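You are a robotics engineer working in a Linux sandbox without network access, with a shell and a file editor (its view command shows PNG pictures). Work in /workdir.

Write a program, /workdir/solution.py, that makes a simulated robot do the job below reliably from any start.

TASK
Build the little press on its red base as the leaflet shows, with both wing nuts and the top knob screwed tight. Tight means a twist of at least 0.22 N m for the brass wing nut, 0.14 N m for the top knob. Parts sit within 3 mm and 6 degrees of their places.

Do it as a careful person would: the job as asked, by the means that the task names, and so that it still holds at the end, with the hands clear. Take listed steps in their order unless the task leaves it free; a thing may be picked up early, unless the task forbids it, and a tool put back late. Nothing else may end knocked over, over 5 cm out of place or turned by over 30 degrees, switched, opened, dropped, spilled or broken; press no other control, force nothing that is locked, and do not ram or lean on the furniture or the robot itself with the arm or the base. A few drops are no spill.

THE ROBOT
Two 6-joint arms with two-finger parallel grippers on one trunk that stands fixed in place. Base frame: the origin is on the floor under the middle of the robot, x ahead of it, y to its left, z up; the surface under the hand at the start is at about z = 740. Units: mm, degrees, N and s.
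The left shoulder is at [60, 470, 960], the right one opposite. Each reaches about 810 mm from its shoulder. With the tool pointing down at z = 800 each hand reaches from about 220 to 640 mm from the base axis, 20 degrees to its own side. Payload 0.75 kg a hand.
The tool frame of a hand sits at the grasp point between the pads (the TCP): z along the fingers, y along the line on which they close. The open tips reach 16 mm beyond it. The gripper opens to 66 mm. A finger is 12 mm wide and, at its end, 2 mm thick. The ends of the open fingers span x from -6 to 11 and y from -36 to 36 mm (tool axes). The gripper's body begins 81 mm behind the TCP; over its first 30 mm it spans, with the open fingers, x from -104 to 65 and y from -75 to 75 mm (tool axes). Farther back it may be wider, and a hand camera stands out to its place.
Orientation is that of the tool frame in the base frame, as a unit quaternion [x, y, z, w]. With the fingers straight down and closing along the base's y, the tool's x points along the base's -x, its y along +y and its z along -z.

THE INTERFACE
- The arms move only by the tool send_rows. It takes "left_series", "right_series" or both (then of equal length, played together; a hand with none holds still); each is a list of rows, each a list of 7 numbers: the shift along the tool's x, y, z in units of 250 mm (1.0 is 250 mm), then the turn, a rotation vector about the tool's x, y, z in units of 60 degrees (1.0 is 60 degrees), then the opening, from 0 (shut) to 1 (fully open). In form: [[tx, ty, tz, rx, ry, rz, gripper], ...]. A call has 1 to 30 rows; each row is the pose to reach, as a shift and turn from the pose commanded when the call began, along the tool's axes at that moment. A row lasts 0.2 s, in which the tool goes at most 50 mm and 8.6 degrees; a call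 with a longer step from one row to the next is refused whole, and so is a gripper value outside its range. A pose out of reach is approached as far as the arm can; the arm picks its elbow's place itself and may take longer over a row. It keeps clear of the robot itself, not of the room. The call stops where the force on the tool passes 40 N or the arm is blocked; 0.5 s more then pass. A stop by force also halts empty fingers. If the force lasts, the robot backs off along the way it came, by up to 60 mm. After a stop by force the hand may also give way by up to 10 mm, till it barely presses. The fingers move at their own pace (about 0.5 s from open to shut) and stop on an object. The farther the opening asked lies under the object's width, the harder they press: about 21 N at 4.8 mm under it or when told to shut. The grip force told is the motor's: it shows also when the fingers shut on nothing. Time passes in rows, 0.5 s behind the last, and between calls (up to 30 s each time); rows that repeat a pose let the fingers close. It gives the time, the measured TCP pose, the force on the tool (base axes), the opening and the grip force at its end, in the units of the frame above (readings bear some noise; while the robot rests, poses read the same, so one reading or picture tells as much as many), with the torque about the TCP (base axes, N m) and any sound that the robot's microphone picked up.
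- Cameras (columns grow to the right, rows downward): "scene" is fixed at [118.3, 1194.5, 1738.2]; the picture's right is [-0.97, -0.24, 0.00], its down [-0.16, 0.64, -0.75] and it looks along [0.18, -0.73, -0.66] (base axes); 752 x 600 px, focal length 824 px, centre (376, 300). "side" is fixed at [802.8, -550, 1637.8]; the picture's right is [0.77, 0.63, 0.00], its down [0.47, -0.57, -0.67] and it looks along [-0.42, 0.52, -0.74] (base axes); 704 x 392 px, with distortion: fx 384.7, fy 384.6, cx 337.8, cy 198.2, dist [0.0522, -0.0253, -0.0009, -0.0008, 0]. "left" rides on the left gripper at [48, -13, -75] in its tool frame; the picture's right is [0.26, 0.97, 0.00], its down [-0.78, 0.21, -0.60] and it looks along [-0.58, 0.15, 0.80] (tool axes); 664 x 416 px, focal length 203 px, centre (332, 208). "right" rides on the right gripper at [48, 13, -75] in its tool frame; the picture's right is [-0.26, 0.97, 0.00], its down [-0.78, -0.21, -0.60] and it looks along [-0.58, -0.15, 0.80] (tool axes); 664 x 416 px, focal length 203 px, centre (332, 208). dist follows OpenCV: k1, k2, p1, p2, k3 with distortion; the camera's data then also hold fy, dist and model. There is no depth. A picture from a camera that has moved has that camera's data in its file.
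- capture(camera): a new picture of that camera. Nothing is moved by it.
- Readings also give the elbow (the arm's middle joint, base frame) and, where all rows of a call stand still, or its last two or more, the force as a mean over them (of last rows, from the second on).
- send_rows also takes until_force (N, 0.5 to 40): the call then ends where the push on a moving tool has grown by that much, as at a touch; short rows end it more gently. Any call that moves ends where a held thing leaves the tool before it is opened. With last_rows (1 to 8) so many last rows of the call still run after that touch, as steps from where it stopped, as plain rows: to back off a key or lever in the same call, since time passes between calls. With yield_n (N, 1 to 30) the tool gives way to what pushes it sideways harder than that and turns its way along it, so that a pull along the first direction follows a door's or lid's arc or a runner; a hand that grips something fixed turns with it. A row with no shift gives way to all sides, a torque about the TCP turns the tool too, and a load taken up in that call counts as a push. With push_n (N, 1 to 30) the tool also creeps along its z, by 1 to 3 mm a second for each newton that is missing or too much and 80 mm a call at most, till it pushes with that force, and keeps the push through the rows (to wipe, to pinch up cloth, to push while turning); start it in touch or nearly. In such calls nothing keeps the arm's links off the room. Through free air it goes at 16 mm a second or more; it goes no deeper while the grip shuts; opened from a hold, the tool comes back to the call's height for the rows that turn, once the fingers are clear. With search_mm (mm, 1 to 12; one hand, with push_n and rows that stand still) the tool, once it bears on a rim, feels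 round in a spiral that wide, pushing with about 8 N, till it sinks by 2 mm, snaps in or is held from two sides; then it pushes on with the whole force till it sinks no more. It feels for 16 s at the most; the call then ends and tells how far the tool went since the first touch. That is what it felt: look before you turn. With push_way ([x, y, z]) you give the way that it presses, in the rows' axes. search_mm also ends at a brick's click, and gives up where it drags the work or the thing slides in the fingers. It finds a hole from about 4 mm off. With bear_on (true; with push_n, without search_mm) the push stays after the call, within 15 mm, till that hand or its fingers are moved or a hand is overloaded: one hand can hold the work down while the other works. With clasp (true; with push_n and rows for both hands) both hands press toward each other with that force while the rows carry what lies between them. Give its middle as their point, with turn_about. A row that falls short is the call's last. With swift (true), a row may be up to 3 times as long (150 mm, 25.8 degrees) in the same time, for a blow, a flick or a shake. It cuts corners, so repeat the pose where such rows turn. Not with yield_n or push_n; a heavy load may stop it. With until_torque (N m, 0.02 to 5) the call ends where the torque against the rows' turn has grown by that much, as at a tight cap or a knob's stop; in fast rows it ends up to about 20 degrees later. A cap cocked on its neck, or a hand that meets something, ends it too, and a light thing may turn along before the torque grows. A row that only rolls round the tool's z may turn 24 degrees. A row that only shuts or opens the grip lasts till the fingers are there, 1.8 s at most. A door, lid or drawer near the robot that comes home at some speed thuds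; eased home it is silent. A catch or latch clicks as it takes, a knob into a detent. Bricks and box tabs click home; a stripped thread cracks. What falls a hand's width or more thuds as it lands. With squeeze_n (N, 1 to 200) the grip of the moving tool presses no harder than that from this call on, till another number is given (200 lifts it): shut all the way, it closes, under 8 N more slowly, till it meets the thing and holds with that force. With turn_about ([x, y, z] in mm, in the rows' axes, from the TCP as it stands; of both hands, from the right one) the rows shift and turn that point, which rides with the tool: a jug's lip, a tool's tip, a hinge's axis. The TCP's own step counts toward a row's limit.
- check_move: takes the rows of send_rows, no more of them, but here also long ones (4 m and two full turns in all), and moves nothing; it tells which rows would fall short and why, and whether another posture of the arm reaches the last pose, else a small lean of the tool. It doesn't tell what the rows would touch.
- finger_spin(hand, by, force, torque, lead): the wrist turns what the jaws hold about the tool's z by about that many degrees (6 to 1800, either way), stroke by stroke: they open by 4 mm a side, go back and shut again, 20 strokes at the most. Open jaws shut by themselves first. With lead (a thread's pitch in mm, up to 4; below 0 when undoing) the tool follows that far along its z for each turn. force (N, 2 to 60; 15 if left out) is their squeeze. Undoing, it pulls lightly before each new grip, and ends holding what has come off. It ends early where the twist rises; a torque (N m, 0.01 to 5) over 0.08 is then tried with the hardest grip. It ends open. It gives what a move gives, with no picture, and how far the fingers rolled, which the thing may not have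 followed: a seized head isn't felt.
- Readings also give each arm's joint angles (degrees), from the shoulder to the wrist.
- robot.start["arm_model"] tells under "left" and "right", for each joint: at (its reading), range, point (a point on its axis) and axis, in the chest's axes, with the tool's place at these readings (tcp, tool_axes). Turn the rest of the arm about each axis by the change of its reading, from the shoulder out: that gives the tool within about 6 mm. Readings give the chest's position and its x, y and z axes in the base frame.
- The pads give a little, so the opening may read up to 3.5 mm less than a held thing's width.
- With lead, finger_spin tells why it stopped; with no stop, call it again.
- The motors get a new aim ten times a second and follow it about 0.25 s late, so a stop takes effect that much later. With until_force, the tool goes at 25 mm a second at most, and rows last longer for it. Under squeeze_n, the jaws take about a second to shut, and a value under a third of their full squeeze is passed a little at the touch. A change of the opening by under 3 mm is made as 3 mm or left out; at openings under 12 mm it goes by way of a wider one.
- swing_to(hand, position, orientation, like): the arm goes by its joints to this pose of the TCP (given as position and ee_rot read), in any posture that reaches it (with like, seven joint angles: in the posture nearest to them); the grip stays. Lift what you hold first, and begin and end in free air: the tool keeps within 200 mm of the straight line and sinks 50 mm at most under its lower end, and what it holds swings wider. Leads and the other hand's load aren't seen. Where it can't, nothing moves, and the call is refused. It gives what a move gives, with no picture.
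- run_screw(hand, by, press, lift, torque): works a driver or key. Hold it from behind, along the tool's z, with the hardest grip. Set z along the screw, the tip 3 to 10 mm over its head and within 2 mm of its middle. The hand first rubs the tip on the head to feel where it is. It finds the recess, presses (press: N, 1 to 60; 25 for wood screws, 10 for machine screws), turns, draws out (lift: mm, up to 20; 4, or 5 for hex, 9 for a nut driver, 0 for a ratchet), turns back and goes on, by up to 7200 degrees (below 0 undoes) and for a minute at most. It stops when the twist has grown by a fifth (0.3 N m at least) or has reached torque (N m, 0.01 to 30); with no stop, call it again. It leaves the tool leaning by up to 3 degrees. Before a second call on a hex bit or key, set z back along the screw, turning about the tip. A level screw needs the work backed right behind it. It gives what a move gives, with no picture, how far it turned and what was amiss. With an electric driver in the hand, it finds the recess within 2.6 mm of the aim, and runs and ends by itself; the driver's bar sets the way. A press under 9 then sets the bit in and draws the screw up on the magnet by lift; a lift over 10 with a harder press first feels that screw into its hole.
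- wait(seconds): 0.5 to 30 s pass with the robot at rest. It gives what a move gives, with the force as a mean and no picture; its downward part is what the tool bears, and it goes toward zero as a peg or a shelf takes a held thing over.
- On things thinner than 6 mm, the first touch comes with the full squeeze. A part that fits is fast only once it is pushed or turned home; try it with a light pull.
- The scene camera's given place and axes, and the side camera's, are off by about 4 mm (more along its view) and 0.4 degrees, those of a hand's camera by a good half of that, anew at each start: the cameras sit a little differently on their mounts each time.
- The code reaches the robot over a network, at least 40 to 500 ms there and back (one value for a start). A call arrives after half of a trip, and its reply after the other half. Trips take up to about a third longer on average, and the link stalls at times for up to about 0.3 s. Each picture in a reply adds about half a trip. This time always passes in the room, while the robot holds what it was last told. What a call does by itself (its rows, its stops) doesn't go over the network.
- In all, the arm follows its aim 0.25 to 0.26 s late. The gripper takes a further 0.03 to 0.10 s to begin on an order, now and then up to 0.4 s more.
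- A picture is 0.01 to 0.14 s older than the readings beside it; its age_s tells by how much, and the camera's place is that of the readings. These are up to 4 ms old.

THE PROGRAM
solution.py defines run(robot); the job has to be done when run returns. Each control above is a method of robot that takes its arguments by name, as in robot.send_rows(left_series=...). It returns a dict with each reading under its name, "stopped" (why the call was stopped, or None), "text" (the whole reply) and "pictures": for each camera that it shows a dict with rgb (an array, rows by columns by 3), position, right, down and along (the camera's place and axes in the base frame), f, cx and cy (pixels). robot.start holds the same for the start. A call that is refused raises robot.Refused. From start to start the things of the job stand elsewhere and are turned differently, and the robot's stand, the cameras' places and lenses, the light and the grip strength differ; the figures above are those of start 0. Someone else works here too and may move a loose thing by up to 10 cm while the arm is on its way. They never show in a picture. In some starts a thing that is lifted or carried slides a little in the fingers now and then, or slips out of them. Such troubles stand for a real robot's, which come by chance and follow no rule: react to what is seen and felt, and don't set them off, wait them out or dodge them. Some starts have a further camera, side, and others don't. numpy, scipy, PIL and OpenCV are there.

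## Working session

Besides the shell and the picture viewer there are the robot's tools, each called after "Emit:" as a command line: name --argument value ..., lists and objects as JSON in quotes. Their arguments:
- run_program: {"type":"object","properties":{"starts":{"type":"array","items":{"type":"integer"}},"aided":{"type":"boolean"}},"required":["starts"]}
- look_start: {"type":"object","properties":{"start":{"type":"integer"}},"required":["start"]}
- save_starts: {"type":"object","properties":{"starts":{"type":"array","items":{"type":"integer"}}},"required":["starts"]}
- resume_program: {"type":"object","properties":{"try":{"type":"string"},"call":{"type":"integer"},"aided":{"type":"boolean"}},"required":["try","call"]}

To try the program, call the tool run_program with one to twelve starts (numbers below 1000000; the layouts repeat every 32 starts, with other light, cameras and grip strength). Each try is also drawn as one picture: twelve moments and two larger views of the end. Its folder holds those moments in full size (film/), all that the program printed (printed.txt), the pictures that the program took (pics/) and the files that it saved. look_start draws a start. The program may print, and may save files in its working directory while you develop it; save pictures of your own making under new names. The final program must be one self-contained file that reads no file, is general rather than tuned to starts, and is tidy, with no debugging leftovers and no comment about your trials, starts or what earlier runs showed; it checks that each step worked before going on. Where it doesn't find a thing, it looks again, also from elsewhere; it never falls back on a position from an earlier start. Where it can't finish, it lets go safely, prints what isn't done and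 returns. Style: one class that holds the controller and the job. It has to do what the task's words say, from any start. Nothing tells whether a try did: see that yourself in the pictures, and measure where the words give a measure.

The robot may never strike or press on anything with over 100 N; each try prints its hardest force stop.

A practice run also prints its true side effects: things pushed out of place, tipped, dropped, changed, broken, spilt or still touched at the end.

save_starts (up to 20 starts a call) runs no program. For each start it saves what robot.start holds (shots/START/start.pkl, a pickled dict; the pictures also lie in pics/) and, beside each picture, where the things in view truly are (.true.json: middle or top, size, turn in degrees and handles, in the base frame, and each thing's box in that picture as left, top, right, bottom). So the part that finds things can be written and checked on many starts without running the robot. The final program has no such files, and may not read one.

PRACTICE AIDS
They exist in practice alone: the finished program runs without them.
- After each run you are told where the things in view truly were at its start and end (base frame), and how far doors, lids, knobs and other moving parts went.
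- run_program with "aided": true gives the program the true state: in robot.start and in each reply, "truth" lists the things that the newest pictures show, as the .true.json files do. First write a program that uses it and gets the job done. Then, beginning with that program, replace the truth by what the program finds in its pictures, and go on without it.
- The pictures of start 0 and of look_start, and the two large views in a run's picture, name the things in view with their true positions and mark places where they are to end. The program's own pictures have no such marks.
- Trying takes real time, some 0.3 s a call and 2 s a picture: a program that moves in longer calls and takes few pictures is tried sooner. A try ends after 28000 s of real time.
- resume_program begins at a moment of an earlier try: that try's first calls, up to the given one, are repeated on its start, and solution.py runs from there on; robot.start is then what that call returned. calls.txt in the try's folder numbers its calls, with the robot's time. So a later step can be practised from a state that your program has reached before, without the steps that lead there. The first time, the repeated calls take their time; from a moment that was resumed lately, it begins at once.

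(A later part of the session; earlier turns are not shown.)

```bash
cd /workdir/dev; cat src/30_vision.py src/40_room.py
```

```text
# ------------------------------------------------------------------ measuring in pictures

def given_pose(picture):
    return from_axes(picture['position'], [picture[axis] for axis in ('right', 'down', 'along')])


def make_view(picture, pose):
    """A picture freed of distortion and colour cast, taken by a camera at pose."""
    rgb, focal = picture['rgb'], picture['f']
    centre = np.array([picture['cx'], picture['cy']]) - 0.5
    if picture.get('dist') is not None:
        lens, plain = (np.array([[focal, 0, centre[0]], [0, fy, centre[1]], [0, 0, 1]])
                       for fy in (picture.get('fy', focal), focal))
        rgb = cv2.undistort(rgb, lens, np.array(picture['dist']), None, plain)
    view = SimpleNamespace(rgb=rgb, focal=focal, centre=centre, size=np.array(rgb.shape[1::-1]), pose=pose,
                           hidden=np.zeros(rgb.shape[:2], np.uint8))
    x, y = np.mgrid[260:640:8, -600:600:8].reshape(2, -1)
    pixels, seen = pixels_of(view, apply(inverse(pose), np.c_[x, y, np.full(x.shape, TABLE_Z)]))
    colours = pick_pixels(rgb, pixels[seen]).astype(float)
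    colours = colours[(colours.min(1) > 55) & (colours.min(1) > 0.6 * colours.max(1))]
    white = np.median(colours, 0) if len(colours) > 10 else np.array([150, 148, 132])
    view.white = white
    add_tones(view)
    return view


def add_tones(view):
    """Brightness and two colour contrasts for each pixel, and their slopes in thousandths."""
    view.tones = (view.rgb / view.white).astype(np.float32) @ OPPONENT.T
    smooth = cv2.GaussianBlur(view.tones, (0, 0), 1.0)
    view.slopes = [cv2.Sobel(smooth, -1, 1 - k, k, scale=125).astype(np.int16) for k in (0, 1)]


def project(view, points):
    return points[..., :2] / np.maximum(points[..., 2:], 1) * view.focal + view.centre


def pick_pixels(image, pixels):
    column, row = np.moveaxis(np.clip(pixels.round(), 0, np.array(image.shape[1::-1]) - 1).astype(int), -1, 0)
    return image[row, column]


def pixels_of(view, points):
    """Where points of the camera's frame lie in the picture, and which of them do so clear of the fingers."""
    pixels = project(view, points)
    inside = (points[..., 2] > 15) & ((pixels >= 2) & (pixels < view.size - 3)).all(-1)
    return pixels, inside & (pick_pixels(view.hidden, pixels) == 0)


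def hide_fingers(view, mount, gap):
    for corners, _ in finger_pieces(gap):
        outline = project(view, apply(inverse(mount), corners)).round().astype(np.int32)
        cv2.fillConvexPoly(view.hidden, cv2.convexHull(outline), 1)
    view.hidden = cv2.dilate(view.hidden, np.ones((5, 5), np.uint8))


def cast_rays(shape, eye, rays):
    """How far each ray runs till it meets the shape, and the face that it meets."""
    height = (shape.planes[:, :3] @ eye + shape.planes[:, 3]).astype(np.float32)[:, None]
    depth, face = np.full(len(rays), np.inf), np.zeros(len(rays), int)
    for start in range(0, len(rays), 500):
        some = slice(start, start + 500)
        slope = shape.planes[:, :3] @ rays[some].T.astype(np.float32)
        slope[slope == 0] = 1e-9
        crossing = -height / slope
        entering = np.where(slope < 0, crossing, -np.inf)
        enter = np.maximum.reduceat(entering, shape.first)
        leave = np.minimum.reduceat(np.where(slope > 0, crossing, np.inf), shape.first)
        enter[(enter > leave) | (enter < 0)] = np.inf
        depth[some] = enter.min(0)
        face[some] = np.where(shape.owner[:, None] == enter.argmin(0), entering, -np.inf).argmax(0)
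    return depth, face


def trace(view, bodies, pixels):
    """What the pixels would show of bodies, a list of (shape, pose seen from the camera)."""
    count = len(pixels)
    rays = np.c_[(pixels - view.centre) / view.focal, np.ones(count)]
    hit = SimpleNamespace(depth=np.full(count, 1e6), paint=np.full(count, GROUND), normal=np.zeros((count, 3)),
                          body=np.full(count, -1), piece=np.full(count, -1))
    for number, (shape, pose) in enumerate(bodies):
        corners = project(view, apply(pose, shape.corners))
        near = np.flatnonzero(((pixels >= corners.min(0)) & (pixels <= corners.max(0))).all(1))
        depth, face = cast_rays(shape, inverse(pose)[:3, 3], rays[near] @ pose[:3, :3])
        front = depth < hit.depth[near]
        near, face = near[front], face[front]
        hit.depth[near], hit.paint[near], hit.body[near] = depth[front], shape.paint[face], number
        hit.normal[near], hit.piece[near] = shape.planes[face, :3] @ pose[:3, :3].T, shape.owner[face]
    return hit


def expected_edges(view, shape, pose, others, most=1200):
    """The edge points of a shape that should show, with their directions and changes of colour."""
    facing = (shape.planes[:, :3] @ inverse(pose)[:3, 3] + shape.planes[:, 3] > 0)[shape.faces].sum(1)
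    index = np.flatnonzero((facing == 1) | ((facing == 2) & shape.sharp))
    index = index[pixels_of(view, apply(pose, shape.points[index]))[1]]
    index = index[np.linspace(0, len(index) - 1, min(most, len(index))).astype(int)]
    points = apply(pose, shape.points[index])
    pixels, depth = project(view, points), points[:, 2]
    along = project(view, points + 0.1 * shape.along[index] @ pose[:3, :3].T) - pixels
    length = np.linalg.norm(along, axis=1) + 1e-12
    across = along[:, ::-1] * (1, -1) / length[:, None]
    hit = trace(view, [(shape, pose), *others], np.vstack([pixels - across / 2, pixels + across / 2]))
    far, paint, body, piece = (np.reshape(a, (2, -1)) for a in (hit.depth, hit.paint, hit.body, hit.piece))
    normal = hit.normal.reshape(2, -1, 3)
    slack, stretch = 1 + 2.5 * depth / view.focal, length * 10 * depth / view.focal
    keep = ((body == 0) & (piece == shape.piece[index])).any(0) & (far.min(0) > depth - slack) & (stretch > 0.3)
    keep &= (paint[0] != paint[1]) | ((normal[0] * normal[1]).sum(1) < 0.85) | (np.ptp(far, axis=0) > slack + 2)
    keep &= (paint != SHADE).any(0)
    change = (PAINTS[paint[1]] - PAINTS[paint[0]]) @ OPPONENT.T
    change[(paint == STEEL).any(0) & (paint != HOLE).all(0)] = 0
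    change /= np.linalg.norm(change, axis=1)[:, None] + 1e-9
    weight = np.where(paint[0] != paint[1], 1, 0.4) * np.minimum(1, stretch)
    return SimpleNamespace(points=points[keep], pixels=pixels[keep], across=across[keep],
                           change=change[keep], weight=weight[keep])


def edge_strength(edges, slopes):
    """How well colour slopes (per edge point, in the last but one axis) match what is expected."""
    expected = np.einsum('...ij,ij->...i', slopes, edges.change.astype(np.float32))
    return np.where(edges.change.any(1), expected, np.sqrt(np.einsum('...j,...j', slopes, slopes)))


def find_edges(view, edges, reach):
    """How far across each expected edge the real one lies, in pixels, and how plain it is."""
    steps = np.arange(-reach - 1, reach + 1.01, 0.5)
    line = edges.pixels + edges.across * steps[:, None, None]
    beside = edges.across[:, ::-1] * (-1, 1)
    tones = sum(cv2.remap(view.tones, (line + k * beside).astype(np.float32), None, cv2.INTER_CUBIC,
                          borderMode=cv2.BORDER_REPLICATE) for k in (-1, 0, 1)) / 3
    strength = edge_strength(edges, tones[2:] - tones[:-2])
    before, here, after, steps = strength[:-2], strength[1:-1], strength[2:], steps[2:-2]
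    peak = (here >= after) & (here > before) & (here > 0.015) & (pick_pixels(view.hidden, line[2:-2]) == 0)
    merit = peak * np.sqrt(np.abs(here)) * np.exp(-0.5 * (steps[:, None] / (0.7 * reach)) ** 2)
    best = merit.argmax(0), np.arange(merit.shape[1])
    before, here, after = before[best], here[best], after[best]
    fine = 0.25 * np.clip((before - after) / np.minimum(before - 2 * here + after, -1e-9), -1, 1)
    return steps[best[0]] + fine, peak[best] * here ** 2 / (here ** 2 + 0.06 ** 2)


def edge_slopes(view, edges, pose):
    """By how many pixels each edge moves across itself per twist of the shape in its own frame."""
    points, depth = edges.points, edges.points[:, 2:]
    pull = np.c_[edges.across, -(edges.across * points[:, :2]).sum(1, keepdims=True) / depth] * view.focal / depth
    return np.c_[pull @ pose[:3, :3], np.radians(np.cross(points - pose[:3, 3], pull)) @ pose[:3, :3]]


def seen_from(view, bodies):
    from_base = inverse(view.pose)
    return [(shape, from_base @ pose) for shape, pose in bodies]


def slide_merits(view, edges, slides):
    """How well the edges lie on the picture's after each of the slides, which are along the base's axes."""
    merits, slides = [], (slides @ view.pose[:3, :3]).astype(np.float32)
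    points, across = edges.points.astype(np.float32), edges.across.astype(np.float32) / 1000
    for start in range(0, len(slides), 500):
        pixels = project(view, points + slides[start:start + 500, None]).astype(np.float32)
        slopes = sum(cv2.remap(image, pixels, None, cv2.INTER_NEAREST) * part[:, None]
                     for image, part in zip(view.slopes, across.T))
        shown = cv2.remap(view.hidden, pixels, None, cv2.INTER_NEAREST) == 0
        merits.append(np.tanh(edge_strength(edges, slopes) / 0.08) * shown @ edges.weight)
    return np.concatenate(merits)


def level_slides(reach, step):
    steps = np.linspace(-reach, reach, 2 * round(reach / step) + 1)
    return np.stack(np.meshgrid(steps, steps, 0), -1).reshape(-1, 3)


def search_shape(views, shape, guesses, slides, others=(), most=160):
    """The guesses, each moved by the slide that suits the pictures best, the likeliest first."""
    others, found = [seen_from(view, others) for view in views], []
    for guess in guesses:
        merits, weight = np.zeros(len(slides)), 5.0
        for view, bodies in zip(views, others):
            edges = expected_edges(view, shape, inverse(view.pose) @ guess, bodies, most)
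            if len(edges.weight):
                merits += slide_merits(view, edges, slides)
                weight += edges.weight.sum()
        found.append((merits.max() / weight, shift(*slides[merits.argmax()]) @ guess))
    return [pose for _, pose in sorted(found, key=lambda entry: -entry[0])]


def fit_shape(view, shape, guess, doubt, others=(), reaches=(5, 3, 2, 2)):
    """Fits a shape to a picture, from a guess with covariance doubt (for twists in the shape's frame)."""
    fit = SimpleNamespace(pose=guess, quality=0.0, weight=0.0, knowledge=np.zeros((6, 6)))
    others = seen_from(view, others)
    guess = pose = inverse(view.pose) @ guess
    prior = inverse(doubt)
    for reach in reaches:
        edges = expected_edges(view, shape, pose, others)
        if len(edges.weight) < 8:
            return fit
        offsets, plainness = find_edges(view, edges, reach)
        slopes, home, step = edge_slopes(view, edges, pose), to_twist(inverse(pose) @ guess), np.zeros(6)
        for _ in range(6):
            weight = edges.weight * plainness / (1 + ((offsets - slopes @ step) / (0.3 * reach)) ** 2) ** 2
            knowledge = slopes.T @ (slopes * weight[:, None])
            step = np.linalg.solve(knowledge + prior, slopes.T @ (weight * offsets) + prior @ home)
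        pose = pose @ from_twist(step)
    agreement = plainness * np.exp(-0.5 * ((offsets - slopes @ step) / 0.7) ** 2)
    fit.pose, fit.knowledge, fit.weight = view.pose @ pose, knowledge, edges.weight.sum()
    fit.quality = agreement @ edges.weight / fit.weight
    return fit


def fit_mount(picture, mount, gap):
    """Where the hand camera truly sits on the tool, from the look of the fingers."""
    view = make_view(picture, given_pose(picture))
    view.pose = mount
    fingers = make_shape(finger_pieces(gap), 1.5)
    edges = expected_edges(view, fingers, inverse(mount), (), 500)
    edges.weight = edges.weight * edges.change.any(1)
    slides = np.mgrid[-6:6.1:0.6, -6:6.1:0.6, -10:10.1:1].reshape(3, -1).T @ mount[:3, :3].T
    merits = slide_merits(view, edges, slides)
    lever = carry_over(mount)
    fit = fit_shape(view, fingers, shift(*slides[merits.argmax()]), lever @ spread(2, 2, 2, .2, .2, .2) @ lever.T,
                    reaches=(6, 4, 3, 2, 2))
    return inverse(fit.pose) @ mount


# ------------------------------------------------------------------ room to move

MAP_CORNER, MAP_CELL, MAP_SIZE = np.array([100, -900]), 2, (450, 900)
MARGINS = np.array([0, 2, 4, 6, 8, 10, 12, 14, 16, 18, 22, 26, 32])
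THICK = 10
ROBOT_STAND = [box(0, 175, -680, 680, 0, 835), rod(95, 0, 1000, x=60, y=470), rod(95, 0, 1000, x=60, y=-470)]


def height_map(bodies):
    """For each of the margins, the height above which a point keeps that far from all bodies."""
    heights = np.full(MAP_SIZE, TABLE_Z - 7, np.float32)
    pieces = ROBOT_STAND + [apply(pose, piece) for shape, pose in bodies for piece in shape.pieces]
    for corners in sorted(pieces, key=lambda corners: corners[:, 2].max()):
        cells = ((corners[:, :2] - MAP_CORNER) / MAP_CELL)[:, ::-1]
        cv2.fillConvexPoly(heights, cv2.convexHull((cells * 16).round().astype(np.int32)),
                           float(corners[:, 2].max()), shift=4)
    heights, layers = heights.round().astype(np.int16), []
    for step in range(MARGINS[-1] // MAP_CELL + 1):
        if step * MAP_CELL in MARGINS:
            layers.append(heights.ravel() + step * MAP_CELL)
        element = cv2.MORPH_RECT if step % 5 in (1, 3) else cv2.MORPH_CROSS
        heights = cv2.dilate(heights, cv2.getStructuringElement(element, (3, 3)))
    return np.array(layers)


def clearance(layers, poses, points):
    """How far the points keep from the bodies, in each of the poses; -2 if they meet one."""
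    rows = (shift(*MAP_CELL / 2 - MAP_CORNER) @ poses)[:, :3] / [[MAP_CELL], [MAP_CELL], [1]]
    places = rows.reshape(-1, 4).astype(np.float32) @ np.insert(points, 3, 1, 1).T.astype(np.float32)
    x, y, z = places.astype(np.int32).reshape(len(poses), 3, -1).transpose(1, 0, 2)
    cells = x * MAP_SIZE[1] + y
    near = z < layers[-1].take(cells, mode='clip')
    clear = np.full(cells.shape, len(MARGINS), np.int8)
    clear[near] = (z[near] >= layers.take(cells[near], 1, mode='clip')).sum(0, dtype=np.int8)
    return np.r_[-2, MARGINS][clear.min(1)]


def thinned(points, step):
    return points[np.unique((points / step).round(), axis=0, return_index=True)[1]]


def thick_points(*bounds):
    """Points whose balls of radius THICK cover the surface of a box."""
    bounds = np.reshape(bounds, (3, 2)) + (THICK, -THICK)
    axes = [np.linspace(low, high, int(np.ceil((high - low) / (1.5 * THICK))) + 1) for low, high in bounds]
    points = np.stack(np.meshgrid(*axes), -1).reshape(-1, 3)
    return points[(points[:, :, None] == bounds).any((1, 2))]


ONE_FINGER = make_shape(finger_pieces(0)[:2], 5).points
ONE_FINGER = np.vstack([thinned(ONE_FINGER, 6), box(-1.25, 8.5, 0, 1.6, 16, 16)[::2]])
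HAND_BODY = np.vstack([thick_points(-48, 23, -79, 79, -105, -72), thick_points(13, 69, -30, 30, -99, -64),
                       thick_points(-114, -38, -26, 26, -138, -88), thick_points(-40, 36, -36, 36, -235, -110)])
FOREARM_BODY = thick_points(22, 42, -42, 42, 50, 340)


def finger_points(gap):
    finger = ONE_FINGER + (0, gap / 2, 0)
    return np.vstack([finger, finger * (1, -1, 1)])


def arm_clearance(arm, joints, points, layers):
    """The clearance of forearm, hand and the points that ride with the tool, for each posture."""
    _, fore, tool = arm.stand @ np.array(link_poses(joints + arm.offsets))
    body = np.minimum(clearance(layers, tool, HAND_BODY), clearance(layers, fore, FOREARM_BODY))
    return np.minimum(clearance(layers, tool, points), body - THICK)


def tool_pose(arm, joints=None):
    return arm.stand @ forward((arm.joints if joints is None else joints) + arm.offsets)


def joints_for(arm, tool):
    return backward(inverse(arm.stand) @ tool) - arm.offsets


def straight(arm, start, goal):
    """The postures along a straight line between two tool poses."""
    way, spin = goal[:3, 3] - start[:3, 3], to_twist(inverse(start) @ goal)[3:]
    count = int(max(np.linalg.norm(way) / 25, np.linalg.norm(spin) / 7)) + 1
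    poses = [shift(*way * k) @ start @ from_twist(np.r_[0, 0, 0, spin * k]) for k in np.arange(1, count + 1) / count]
    path = joints_for(arm, np.array(poses))
    if room_in_joints(path).min() < -14:
        raise RuntimeError('out of reach')
    return path


def find_path(arm, goal, points, layers):
    """Postures that lead from where the arm is to the goal posture through free air, or None."""
    def near(joints):
        tool = tool_pose(arm, joints)
        inward = (arm.shoulder[:3, 3] - tool[:3, 3]) * (1, 1, 0)
        inward /= np.linalg.norm(inward)
        tools = [shift(*inward * back + (0, 0, up)) @ tool for up in (25, 60, 110, 170) for back in (0, 50, 130)]
        drawn_in = [(joints[0], *posture, joints[5]) for posture in ((-20, 105, 0, 90), (-5, 85, 0, 65))]
        postures = np.vstack([joints_for(arm, np.array(tools)), drawn_in])
        return [joints, *postures[room_in_joints(postures) > -7]]

    def length(a, b):
        return np.linalg.norm((a - b) * (9, 9, 7, 4, 4, 1.5))

    @cache
    def cost(a, b):
        span = length(nodes[a], nodes[b])
        postures = np.linspace(nodes[a], nodes[b], int(span / 12) + 2)[1:]
        clear = arm_clearance(arm, postures, points, layers)
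        tools = tool_pose(arm, postures)
        aside = np.min([np.linalg.norm(tools[:, :2, 3] - end[:2, 3], axis=1) for end in ends], 0)
        low = np.maximum(TABLE_Z + 100 - apply(tools, points)[..., 2].min(1), 0) * (aside > 60)
        awkward = np.square(22 - clear) / 8 + low / 15 + 1e3 * (clear < 0)
        if arm.held:
            awkward += np.square(np.maximum(min(map(tilt_of, ends)) - tilt_of(tools), 0) / 12)
            awkward += np.maximum(tools[:, 2, 3] - TABLE_Z - 220, 0) / 60
        return span + 60 * (span > 0) + span * awkward.mean()

    ends = tool_pose(arm), tool_pose(arm, goal)
    nodes = near(arm.joints)
    middle = len(nodes)
    nodes += near(goal)
    routes = [(0, a, b, middle) for a in range(middle) for b in range(middle, len(nodes))]
    best, least = None, np.inf
    for span, route in sorted((sum(length(nodes[a], nodes[b]) for a, b in pairwise(route)), route) for route in routes):
        if span >= least:
            break
        total = 0
        for a, b in pairwise(route):
            total += cost(a, b) if total < least else 0
        if total < least:
            best, least = route, total
    return [nodes[b] for a, b in pairwise(best) if a != b] if least < 4e4 else None
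```

```bash
cd /workdir/dev; cat src/50_plan.py src/55_find.py src/60_control.py
```

```text
# ------------------------------------------------------------------ grasps and plans

PAD = np.array([3.6, 0.0, 11.0])
RELAY_COST = 5.0
FIRST_TURN = 60
BEAM_SEAT = shift(z=74) @ turn(Z, 90)


def around(angles, x=0.0, z=0.0):
    """Places at radius x and height z whose y lies along the radius."""
    return turn(Z, np.array(angles, float)) @ shift(x, 0, z) @ turn(Z, -90)


def grasp_family(places, width, most_lean, cost=0.0, final=True, step=10.0):
    """Tool poses that close along the y of the places. Only final ones can bring a part into the press."""
    leans = np.unique(np.linspace(-most_lean, most_lean, 2 * round(most_lean / step) + 1))
    return [(place @ turn(Z, half) @ turn(Y, lean) @ DOWN @ shift(*-PAD), width, cost, final)
            for place in places for half in (0, 180) for lean in leans]


def resting(shape, tilt):
    """The pose of a shape, tilted so, that lies on the table with its middle over the origin."""
    corners = apply(tilt, shape.corners)
    return shift(*-(corners.min(0) + corners.max(0))[:2] / 2, -corners[:, 2].min()) @ tilt


def make_kind(name, seats, grasps, period, entry, spare, look_alike=0, drop=0.0, foot=(0, 0, 0), pitch=0.0,
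              axis=X, rests=(0,), rolls=(0,), puts=((0, 0),)):
    """What there is to know about one kind of part.

    seats: its places on the base; drop: how high over them it is let go; entry: how much higher
    its point foot first meets them; period and look_alike: the turns after which it fits and looks
    the same again; spare: how much wider than the part the fingers open; pitch: that of its thread;
    rests: the tilts about axis in which it may lie, and rolls: how it may then roll;
    puts: the tilts in which it may be set down, each with the one in which it then comes to rest.
    """
    shape = SHAPES[name]
    points = thinned(shape.points, 7)
    nearness = cKDTree(points)
    grasps = [grasp for grasp in grasps if nearness.query(apply(grasp[0], HAND_BODY))[0].min() > THICK + 8]
    poses, widths, costs, final = (np.array(column) for column in zip(*grasps))
    lies = []
    for tilt in rests:
        for roll in rolls if tilt == 90 else (0,):
            rest = resting(shape, turn(axis, tilt) @ turn(Z, roll))
            span = 360 if tilt % 180 else look_alike
            count = max(1, round(np.radians(span) * np.hypot(*apply(rest, points)[:, :2].T).max() / 7.5))
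            lies.append(turn(Z, (np.arange(count) - count // 2) * span / count) @ rest)
    return SimpleNamespace(
        name=name, shape=shape, points=points, radius=np.hypot(*points[:, :2].T).max(), seats=seats,
        middle=(points.min(0) + points.max(0)) / 2, turns=turn(Z, np.arange(0, 360, period)), round=period <= 20,
        entry=entry, spare=spare, drop=drop, foot=foot, pitch=pitch, lies=lies,
        rests=[resting(shape, turn(axis, tilt)) for tilt in rests],
        stands=np.array([[resting(shape, turn(axis, tilt)) for tilt in put] for put in puts]),
        grasps=poses, widths=widths, costs=costs, final=final)


HALF_ROUND = range(0, 180, 30)
KINDS = {kind.name: kind for kind in (
    make_kind('plate', [shift(z=FLOOR_Z)], grasp_family(around(HALF_ROUND, z=18), 15.4, 52),
              period=15, entry=6, spare=24),
    make_kind('stave', list(turn(Z, np.arange(5) * 72) @ shift(STAVE_RADIUS, 0, FLOOR_Z)),
              grasp_family(shift(-STAVE_RADIUS) @ around([0], 50.3, 70), 8, 70)
              + grasp_family(shift(-STAVE_RADIUS) @ around([-22, 22], 50.3, 70), 8, 70, 0.7)
              + grasp_family([shift(-3.5, 0, 70)], 57, 126, 4),
              period=360, entry=7.5, spare=20, look_alike=360,
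              axis=Y, rests=(0, 90, -90), puts=((0, 0), (90, 90), (-90, -90))),
    make_kind('hoop', [shift(z=72)], grasp_family(around(range(0, 360, 20), 58.1, 10), 3.2, 42),
              period=20, entry=5, spare=20, drop=19),
    make_kind('beam', [BEAM_SEAT],
              grasp_family(around([90], z=59), 32, 63) + grasp_family(around(HALF_ROUND, z=82), 13, 63, 2, False),
              period=180, entry=31, spare=24, look_alike=180, foot=(0, 0, 50)),
    make_kind('nut', [shift(0, side * POST_Y, 145.5) for side in (-1, 1)],
              grasp_family(around([0], z=14.5), 41.5, 170, step=5)
              + grasp_family([shift(0, 2, 5.6) @ turn(X, -90)], 11.3, 35, 3, False, 5)
              + grasp_family(shift([-5, 5], 0, 10.5) @ turn(X, -90) @ turn(Z, [-52, 52]), 34, 60, 2, False, 5),
              period=15, entry=2, spare=16, look_alike=180, drop=7.5, pitch=1.25,
              rests=(0, 90, 119), rolls=(0, -14, 14), puts=((0, 0), (18, 0), (35, 0), (90, 90), (119, 119))),
    make_kind('wheel', [BEAM_SEAT @ shift(z=96)],
              grasp_family(around([a + b for a in (22, 45, 68) for b in range(0, 360, 90)], 41, 7), 8, 50),
              period=90, entry=13.5, spare=18, look_alike=90),
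    make_kind('knob', [BEAM_SEAT @ shift(z=108)],
              grasp_family(around(HALF_ROUND[1:], z=18), 26, 52) + grasp_family(around([0], z=18), 26, 179),
              period=15, entry=2, spare=20, drop=6, pitch=1.0,
              rests=(0, 62, 90, 180), puts=((0, 0), (18, 0), (62, 62), (90, 90))))}


def nearest_rest(kind, pose):
    return max(kind.rests, key=lambda rest: rest[2, :3] @ pose[2, :3])


def spot_of(kind, pose):
    """The place on the table at which a part's nearest way to rest comes nearest to pose."""
    rest = nearest_rest(kind, pose)
    spot = pose @ inverse(rest)
    yaw = turn(Z, np.degrees(np.arctan2(spot[1, 0] - spot[0, 1], spot[0, 0] + spot[1, 1])))
    return shift(*(apply(pose, kind.middle) - apply(yaw @ rest, kind.middle))[:2], TABLE_Z) @ yaw


def levelled(part):
    """A part's pose without the slant that it cannot have, or need not be gripped with, on the table."""
    kind, pose = part.kind, part.pose
    level = spot_of(kind, pose) @ nearest_rest(kind, pose)
    rise = apply(pose, kind.middle)[2] - apply(level, kind.middle)[2]
    return shift(z=rise) @ level if rise < 5 and level[2, :3] @ pose[2, :3] > 0.92 else pose


def station_costs(arm, tools, gap, lift, layers, leeway):
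    """How awkward each tool pose is, with the way up from it; infinite where it is not to be had."""
    lean, points = 180 - tilt_of(tools), finger_points(gap)
    costs = np.full(lean.shape, np.inf)
    steep = lean < 75
    joints = joints_for(arm, tools[steep])
    room = np.minimum(room_in_joints(joints), room_in_joints(joints_for(arm, shift(z=lift) @ tools[steep])))
    awkward = np.square(np.maximum(10 - room, 0) / 7) + np.square(lean[steep] / 30) + np.square(joints[:, 5] / 170)
    awkward[room < -5] = np.inf
    within = np.flatnonzero(room >= -5)
    for first in range(0, len(within), 300):
        some = within[first:first + 300]
        clear = arm_clearance(arm, joints[some], points, layers)
        awkward[some] += np.where(clear < 0, np.inf, 12 * np.square(np.maximum(1 - clear / leeway, 0)))
    costs[steep] = awkward
    return costs


def grasp_costs(arms, kind, poses, spare, lift, layers, leeway=8):
    """The cost of each grasp on a part at each of the poses: poses by arms by grasps."""
    costs = np.zeros((len(poses), len(arms), len(kind.grasps)))
    for width in np.unique(kind.widths):
        tools, gap = poses[:, None] @ kind.grasps[kind.widths == width], min(width + spare, FULL_GAP)
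        for number, arm in enumerate(arms):
            costs[:, number, kind.widths == width] = station_costs(arm, tools, gap, lift, layers, leeway)
    return costs


def goal_costs(arms, kind, seat, layers):
    """The poses in which a part may be let go over a seat, and the cost of each grasp there."""
    goals = shift(z=kind.drop) @ seat @ kind.turns
    costs = np.where(kind.final, grasp_costs(arms, kind, goals, 10, kind.entry + 25, layers, 3.5), np.inf)
    if kind.pitch:
        steps = FIRST_TURN * len(goals) // 360
        costs = np.max([np.roll(costs, step, 0) for step in range(steps + 1)], 0)
        for number, arm in enumerate(arms):
            roll = joints_for(arm, goals[:, None] @ kind.grasps)[..., 5]
            costs[:, number][roll > JOINT_HIGH[5] - FIRST_TURN] = np.inf
    return goals, costs


def free_spots(kind, layers, count=9):
    """Poses on the table, spread out, at which a part may be set down."""
    taken = (layers[0] > TABLE_Z).astype(np.uint8).reshape(MAP_SIZE)
    free = cv2.distanceTransform(1 - taken, cv2.DIST_L2, 3) * MAP_CELL - kind.radius
    spots = np.mgrid[290:580:10, -420:421:10].reshape(2, -1).T
    spots = spots[spots[:, 0] > 280 + min(kind.radius, 45)]
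    free = free[tuple(((spots - MAP_CORNER) / MAP_CELL).astype(int).T)]
    merit = np.where(free > 14, np.minimum(free, 45) - np.abs(spots[:, 1]) / 12 - spots[:, 0] / 20, -np.inf)
    chosen = []
    while len(chosen) < count and np.isfinite(merit.max()):
        chosen.append(spots[merit.argmax()])
        merit[np.linalg.norm(spots - chosen[-1], axis=1) < 85] = -np.inf
    yaws = np.arange(0, 360, 30 if len(kind.grasps) < 150 else 72)
    return np.array([shift(*spot, TABLE_Z) @ turn(Z, yaw) for spot in chosen for yaw in yaws]).reshape(-1, 4, 4)


def relay_costs(arms, kind, at_goals, layers, upright_only):
    """The poses in which a part may be set down, those it then rests in, and the cost of going on by them."""
    spots = free_spots(kind, layers)
    ways = kind.stands[:1] if upright_only else kind.stands
    puts, stands = (np.concatenate([spots @ way for way in ways[:, k]]) for k in (0, 1))
    at_puts = grasp_costs(arms, kind, puts, kind.spare, 15, layers)
    at_stands = at_puts[cKDTree(puts.reshape(-1, 16)).query(stands.reshape(-1, 16))[1]] + kind.costs
    finish = np.where((tilt_of(stands) < 10)[:, None, None], at_goals.min(0), np.inf)
    via = np.full(at_puts.shape, np.inf)
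    for _ in range(3):
        rest = (at_stands + np.minimum(finish, via.min(0, initial=np.inf))).min((1, 2), keepdims=True)
        via = at_puts + rest + RELAY_COST
    return puts, stands, via


def plan_leg(arms, part, at_start, targets, rests, onward):
    """The best of the moves that take a part to one of the targets, from which the onward costs are given."""
    total = at_start + onward
    target, arm, grasp = np.unravel_index(total.argmin(), total.shape)
    return SimpleNamespace(part=part, cost=total.min(), arm=arms[arm], grasp=part.kind.grasps[grasp], seat=None,
                           width=part.kind.widths[grasp], target=targets[target], rest=rests[target])


def cheapest(plans):
    return min(plans, key=lambda plan: plan.cost)


# ------------------------------------------------------------------ finding things

def find_base(views):
    """The base's place: the middle of the reddest disc of its size on the table, refined by its edges."""
    x, y = np.mgrid[250:700:3, -400:400:3]
    score = np.zeros(x.shape, np.float32)
    disc = np.hypot(*np.mgrid[-93:94:3, -93:94:3])
    kernel = (disc < 72) / (disc < 72).sum() - 0.5 * (disc > 80) / (disc > 80).sum()
    for view in views:
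        pixels, seen = pixels_of(view, apply(inverse(view.pose), np.stack([x, y, np.full(x.shape, TABLE_Z + 18)], -1)))
        c = np.log(pick_pixels(view.rgb, pixels) / view.white + 0.05)
        red = np.clip((c[..., 0] - c[..., 1] - 0.35 - np.maximum(c[..., 1] - c[..., 2], 0)) / 0.25, 0, 1) * seen
        score += cv2.filter2D(red.astype(np.float32), -1, kernel)
    best = np.unravel_index(score.argmax(), score.shape)
    fits = [fit_base(view, shift(x[best], y[best], TABLE_Z), spread(10, 10, .1, .1, .1, .1), 30) for view in views]
    fit = max(fits, key=lambda fit: fit.quality * (fit.weight > 150))
    return shift(*fit.pose[:2, 3], TABLE_Z) if fit.quality > 0.3 else None


def fit_base(view, guess, doubt, reach, others=(), reaches=(5, 3, 2, 2)):
    slides = level_slides(reach, max(1.5, reach / 18))
    guess = search_shape([view], SHAPES['base'], [guess], slides, others, 400)[0]
    return fit_shape(view, SHAPES['base'], guess, doubt, others, reaches)


def find_leaflet(views, base):
    """The pose of the leaflet, which stands behind the base, or None."""
    shape, guesses = SHAPES['leaflet'], base @ shift(280) @ turn(Z, np.arange(-24, 25, 2))
    fits = [fit_shape(view, shape, search_shape([view], shape, guesses, level_slides(140, 4))[0],
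                      spread(10, 10, 3, .3, 1, 2)) for view in views]
    best = max(fits, key=lambda fit: fit.quality * (fit.weight > 70))
    return best.pose if best.quality > 0.5 else None


def fit_part(view, kind, guess, doubt, others):
    """Fits a part to a picture, doubt being given along the base's axes."""
    level = np.kron(np.eye(2), guess[:3, :3].T)
    doubt = level @ doubt @ level.T + spread(0, 0, 0, 0, 0, 5 * kind.round)
    fit = fit_shape(view, kind.shape, guess, doubt, others)
    fit.sound = fit.quality > 0.3 and fit.weight > 12
    return fit


def fit_resting(views, kind, spot, reach, others, rests=None):
    """Fits a part that lies near a spot on the table, in whichever way. Returns its fit in each view."""
    guesses = np.concatenate([spot @ lies for lies in kind.lies[:rests]])
    guesses = search_shape(views, kind.shape, guesses, level_slides(reach, 1.5), others, 100)[:3]
    tries = [[fit_part(view, kind, guess, spread(4, 4, 1, *[.7 + tilt_of(guess) / 30] * 2, 8), others)
              for view in views] for guess in guesses]
    return max(tries, key=lambda fits: sum(fit.quality * fit.sound for fit in fits))


def nearest_views(views, kind, spot, others, count=3):
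    """The views that show most of a part at a spot."""
    shown = [expected_edges(view, kind.shape, inverse(view.pose) @ spot @ kind.rests[0], seen_from(view, others)).weight.sum()
             * view.focal / (inverse(view.pose) @ spot)[2, 3] for view in views]
    return [views[number] for number in np.argsort(shown)[::-1][:count] if shown[number] > 0]


def identify(views, kind, place, others):
    """The pose of a part of this kind near a place on the table, and how well it fits the pictures."""
    spot = shift(*place, TABLE_Z)
    views = nearest_views(views, kind, spot, others)
    if not views:
        return spot, 0.0
    fits = fit_resting(views, kind, spot, 12, others)
    return max(fits, key=lambda fit: fit.quality * fit.sound).pose, np.mean([fit.quality * fit.sound for fit in fits])


# ------------------------------------------------------------------ the controller and the job

PARKED = np.array([28.0, -28, 113, 0, 95, 0])
SURVEY = np.array([[-30.0, 15, 80, 0, 100, 0], [-45, 15, 80, 0, 40, -150], [-15, 0, 110, 0, 40, -150],
                   [15, 0, 95, 0, 55, -150]])
ELSEWHERE = np.array([[0, 0, 0, 0, 0, 0], [8, 0, 0, 0, 8, 55], [-6, -12, 16, 0, 5, 110]])
TIGHT = {'nut': 0.36, 'knob': 0.24}
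MOST_SETBACKS = 24
MOST_MOVES = 70


class PressBuilder:
    """Drives the two arms through the job. A step that does not work raises RuntimeError."""

    def __init__(self, robot):
        self.robot = robot
        self.arms = [self.make_arm(side, robot.start) for side in ('left', 'right')]
        self.cameras = [camera for camera in ('scene', 'side') if camera in robot.start['pictures']]
        self.base = self.leaflet = None
        self.parts = []
        self.shunned = {name: np.zeros((2, len(kind.grasps))) for name, kind in KINDS.items()}

    # -------------------------------------------------------------- arms and their calibration

    @staticmethod
    def read_pose(reply, side):
        pose = shift(*reply[side + '_position'])
        pose[:3, :3] = Rotation.from_quat(reply[side + '_ee_rot']).as_matrix()
        return pose

    def make_arm(self, side, start):
        shoulder = shift(*np.add(start['chest position'], start['arm_model'][side]['point'][1]))
        tool, picture, gap = self.read_pose(start, side), start['pictures'][side], start[side + '_finger_gap']
        given_mount = inverse(tool) @ given_pose(picture)
        mount = fit_mount(picture, given_mount, gap)
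        joints, sign = backward(inverse(shoulder) @ tool), np.sign(shoulder[1, 3])
        return SimpleNamespace(
            side=side, mirror=np.array([sign, 1, 1, sign, 1, sign]), shoulder=shoulder, given_mount=given_mount,
            seen_mount=mount, stand=shoulder, offsets=np.zeros(6), mount=mount, errors=np.zeros(15), sightings=[],
            joints=joints, aim=joints + joint_play(joints)[0], gap=gap, opening=1.0, reply=start,
            held=None, grip=None, plan=None, parked=False, free_force=3.5)

    def calibrate(self, arm):
        """Fits the joints' zeros, the arm's stand and the camera's turn to all sightings of the base."""
        joints, seen, weights = (np.array(column) for column in zip(*arm.sightings))
        usual = np.array([1.5, 1.5, 1.5, 3, 2, 2, 7, 7, 5, .5, .5, .1, .2, .2, .2])

        def misfit(errors):
            arm.offsets, arm.stand = errors[:6], arm.shoulder @ from_twist(errors[6:12])
            arm.mount = shift(*FINGERTIP) @ from_twist(np.r_[0, 0, 0, errors[12:]]) @ shift(*-FINGERTIP) @ arm.seen_mount
            gaps = to_twist(inverse(self.base) @ tool_pose(arm, joints) @ arm.mount @ seen)
            gaps = np.einsum('nij,nj->ni', weights, gaps)
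            return np.r_[(gaps / (1 + np.square(gaps).sum(1, keepdims=True) / 200) ** 0.25).ravel(), errors / usual]

        arm.errors = least_squares(misfit, arm.errors, x_scale=usual, max_nfev=20).x
        misfit(arm.errors)

    def sight_base(self, arm, view):
        """Measures the base in a hand's picture and refines that arm's calibration with it."""
        known = len(arm.sightings) >= 3
        fit = fit_base(view, self.base, spread(20, 20, 20, 5, 5, 5), 8 if known else 50,
                       reaches=(4, 3, 2, 2) if known else (10, 7, 5, 3, 2, 2))
        if fit.quality > 0.4 and fit.weight > 200:
            seen = inverse(view.pose) @ fit.pose
            lever = carry_over(inverse(seen))
            doubt = inverse(fit.knowledge + 1e-3 * np.eye(6)) + lever @ spread(.4, .4, .4, .1, .1, .1) @ lever.T
            arm.sightings.append((arm.joints, seen, inverse(np.linalg.cholesky(doubt))))
            self.calibrate(arm)
        return fit

    def calibrate_on_base(self, arm, count=5):
        """Looks at the base from postures as unlike each other as can be."""
        tools = np.array([self.base @ shift(z=40) @ turn(Z, yaw) @ turn(Y, lean) @ DOWN @ shift(-15, 0, -away)
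                          for yaw in range(0, 360, 30) for lean in (-40, -25, -10, 10, 25, 40) for away in (190, 240)])
        costs = station_costs(arm, tools, FULL_GAP, 0, height_map(self.bodies()), 22)
        usable = (costs < 4) & (tools[:, 2, 3] > TABLE_Z + 215)
        tools, costs = tools[usable], costs[usable]
        joints = joints_for(arm, tools)
        apart = np.full(len(tools), 90.0)
        for _ in range(min(count + 5, len(tools))):
            best = (apart - 12 * costs).argmax()
            apart = np.minimum(apart, np.linalg.norm((joints - joints[best]) * (1, 1, 1, 1, 1, .5), axis=1))
            self.travel(arm, tools[best])
            self.sight_base(arm, self.look(arm))
            if len(arm.sightings) >= count:
                return
        if len(arm.sightings) < 3:
            raise RuntimeError('the base cannot be made out')

    # -------------------------------------------------------------- moving

    def send(self, arm, aims, hold=0, **options):
        """Plays the motors' aims as rows. Returns why the arm stopped short, or None."""
        poses, last = [], arm.aim
        for aim in aims:
            most_turn = 22 if np.allclose(aim[:5], last[:5]) else 8.3
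            for count in range(1 + int(abs(aim - last).max() / 90), 200):
                steps = forward(np.linspace(last, aim, count + 1))
                strides = to_twist(inverse(steps[:-1]) @ steps[1:])
                if (np.linalg.norm(strides[:, :3], axis=1).max() < (28 if arm.held else 45)
                        and np.linalg.norm(strides[:, 3:], axis=1).max() < most_turn):
                    break
            poses += list(steps[1:])
            last = aim
        poses += poses[-1:] * hold
        for first in range(0, len(poses), 30):
            some = np.array(poses[first:first + 30])
            twists = to_twist(inverse(forward(arm.aim)) @ some) / np.repeat([250, 60], 3)
            rows = [[*map(float, twist), float(arm.opening)] for twist in twists]
            arm.reply = self.robot.send_rows(**{arm.side + '_series': rows}, **options)
            arm.gap = arm.reply[arm.side + '_finger_gap']
            arm.joints = backward(inverse(arm.shoulder) @ self.read_pose(arm.reply, arm.side))
            arm.aim = arm.joints.copy() if arm.reply['stopped'] else backward(some[-1])
            if arm.held and arm.gap < arm.plan.width / 2:
                self.forget(arm.held)
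                arm.held = None
                raise RuntimeError('it slipped out of the fingers')
            if arm.reply['stopped']:
                return arm.reply['stopped']
        arm.aim = last
        return None

    def drive(self, arm, path, free=True, ease=False, **options):
        """Takes the joints along a path, leading each by the play that its friction leaves.

        A free arm's miss at the end tells where its motors truly aim. With ease they end
        in the middle of their play, so that the tool pushes on nothing.
        """
        middle, half = joint_play(arm.joints)
        side = np.clip((arm.aim - arm.joints - middle) / half, -1, 1)
        aims, last = [], arm.joints
        for joints in path:
            side = np.clip(side + 4 * (joints - last), -1, 1)
            middle, half = joint_play(joints)
            aims.append(joints + middle + side * half * (not ease))
            last = joints
        if self.send(arm, aims, **options):
            raise RuntimeError('the arm was stopped on its way')
        if free and not ease:
            arm.aim = arm.aim + 0.4 * (arm.joints - last)

    @staticmethod
    def set_opening(arm, gap):
        """Has the fingers go to this gap with the next move."""
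        arm.opening = float(np.clip(gap / FULL_GAP, 0, 1))

    def set_gap(self, arm, gap, **options):
        self.set_opening(arm, gap)
        self.send(arm, [arm.aim], **options)
```

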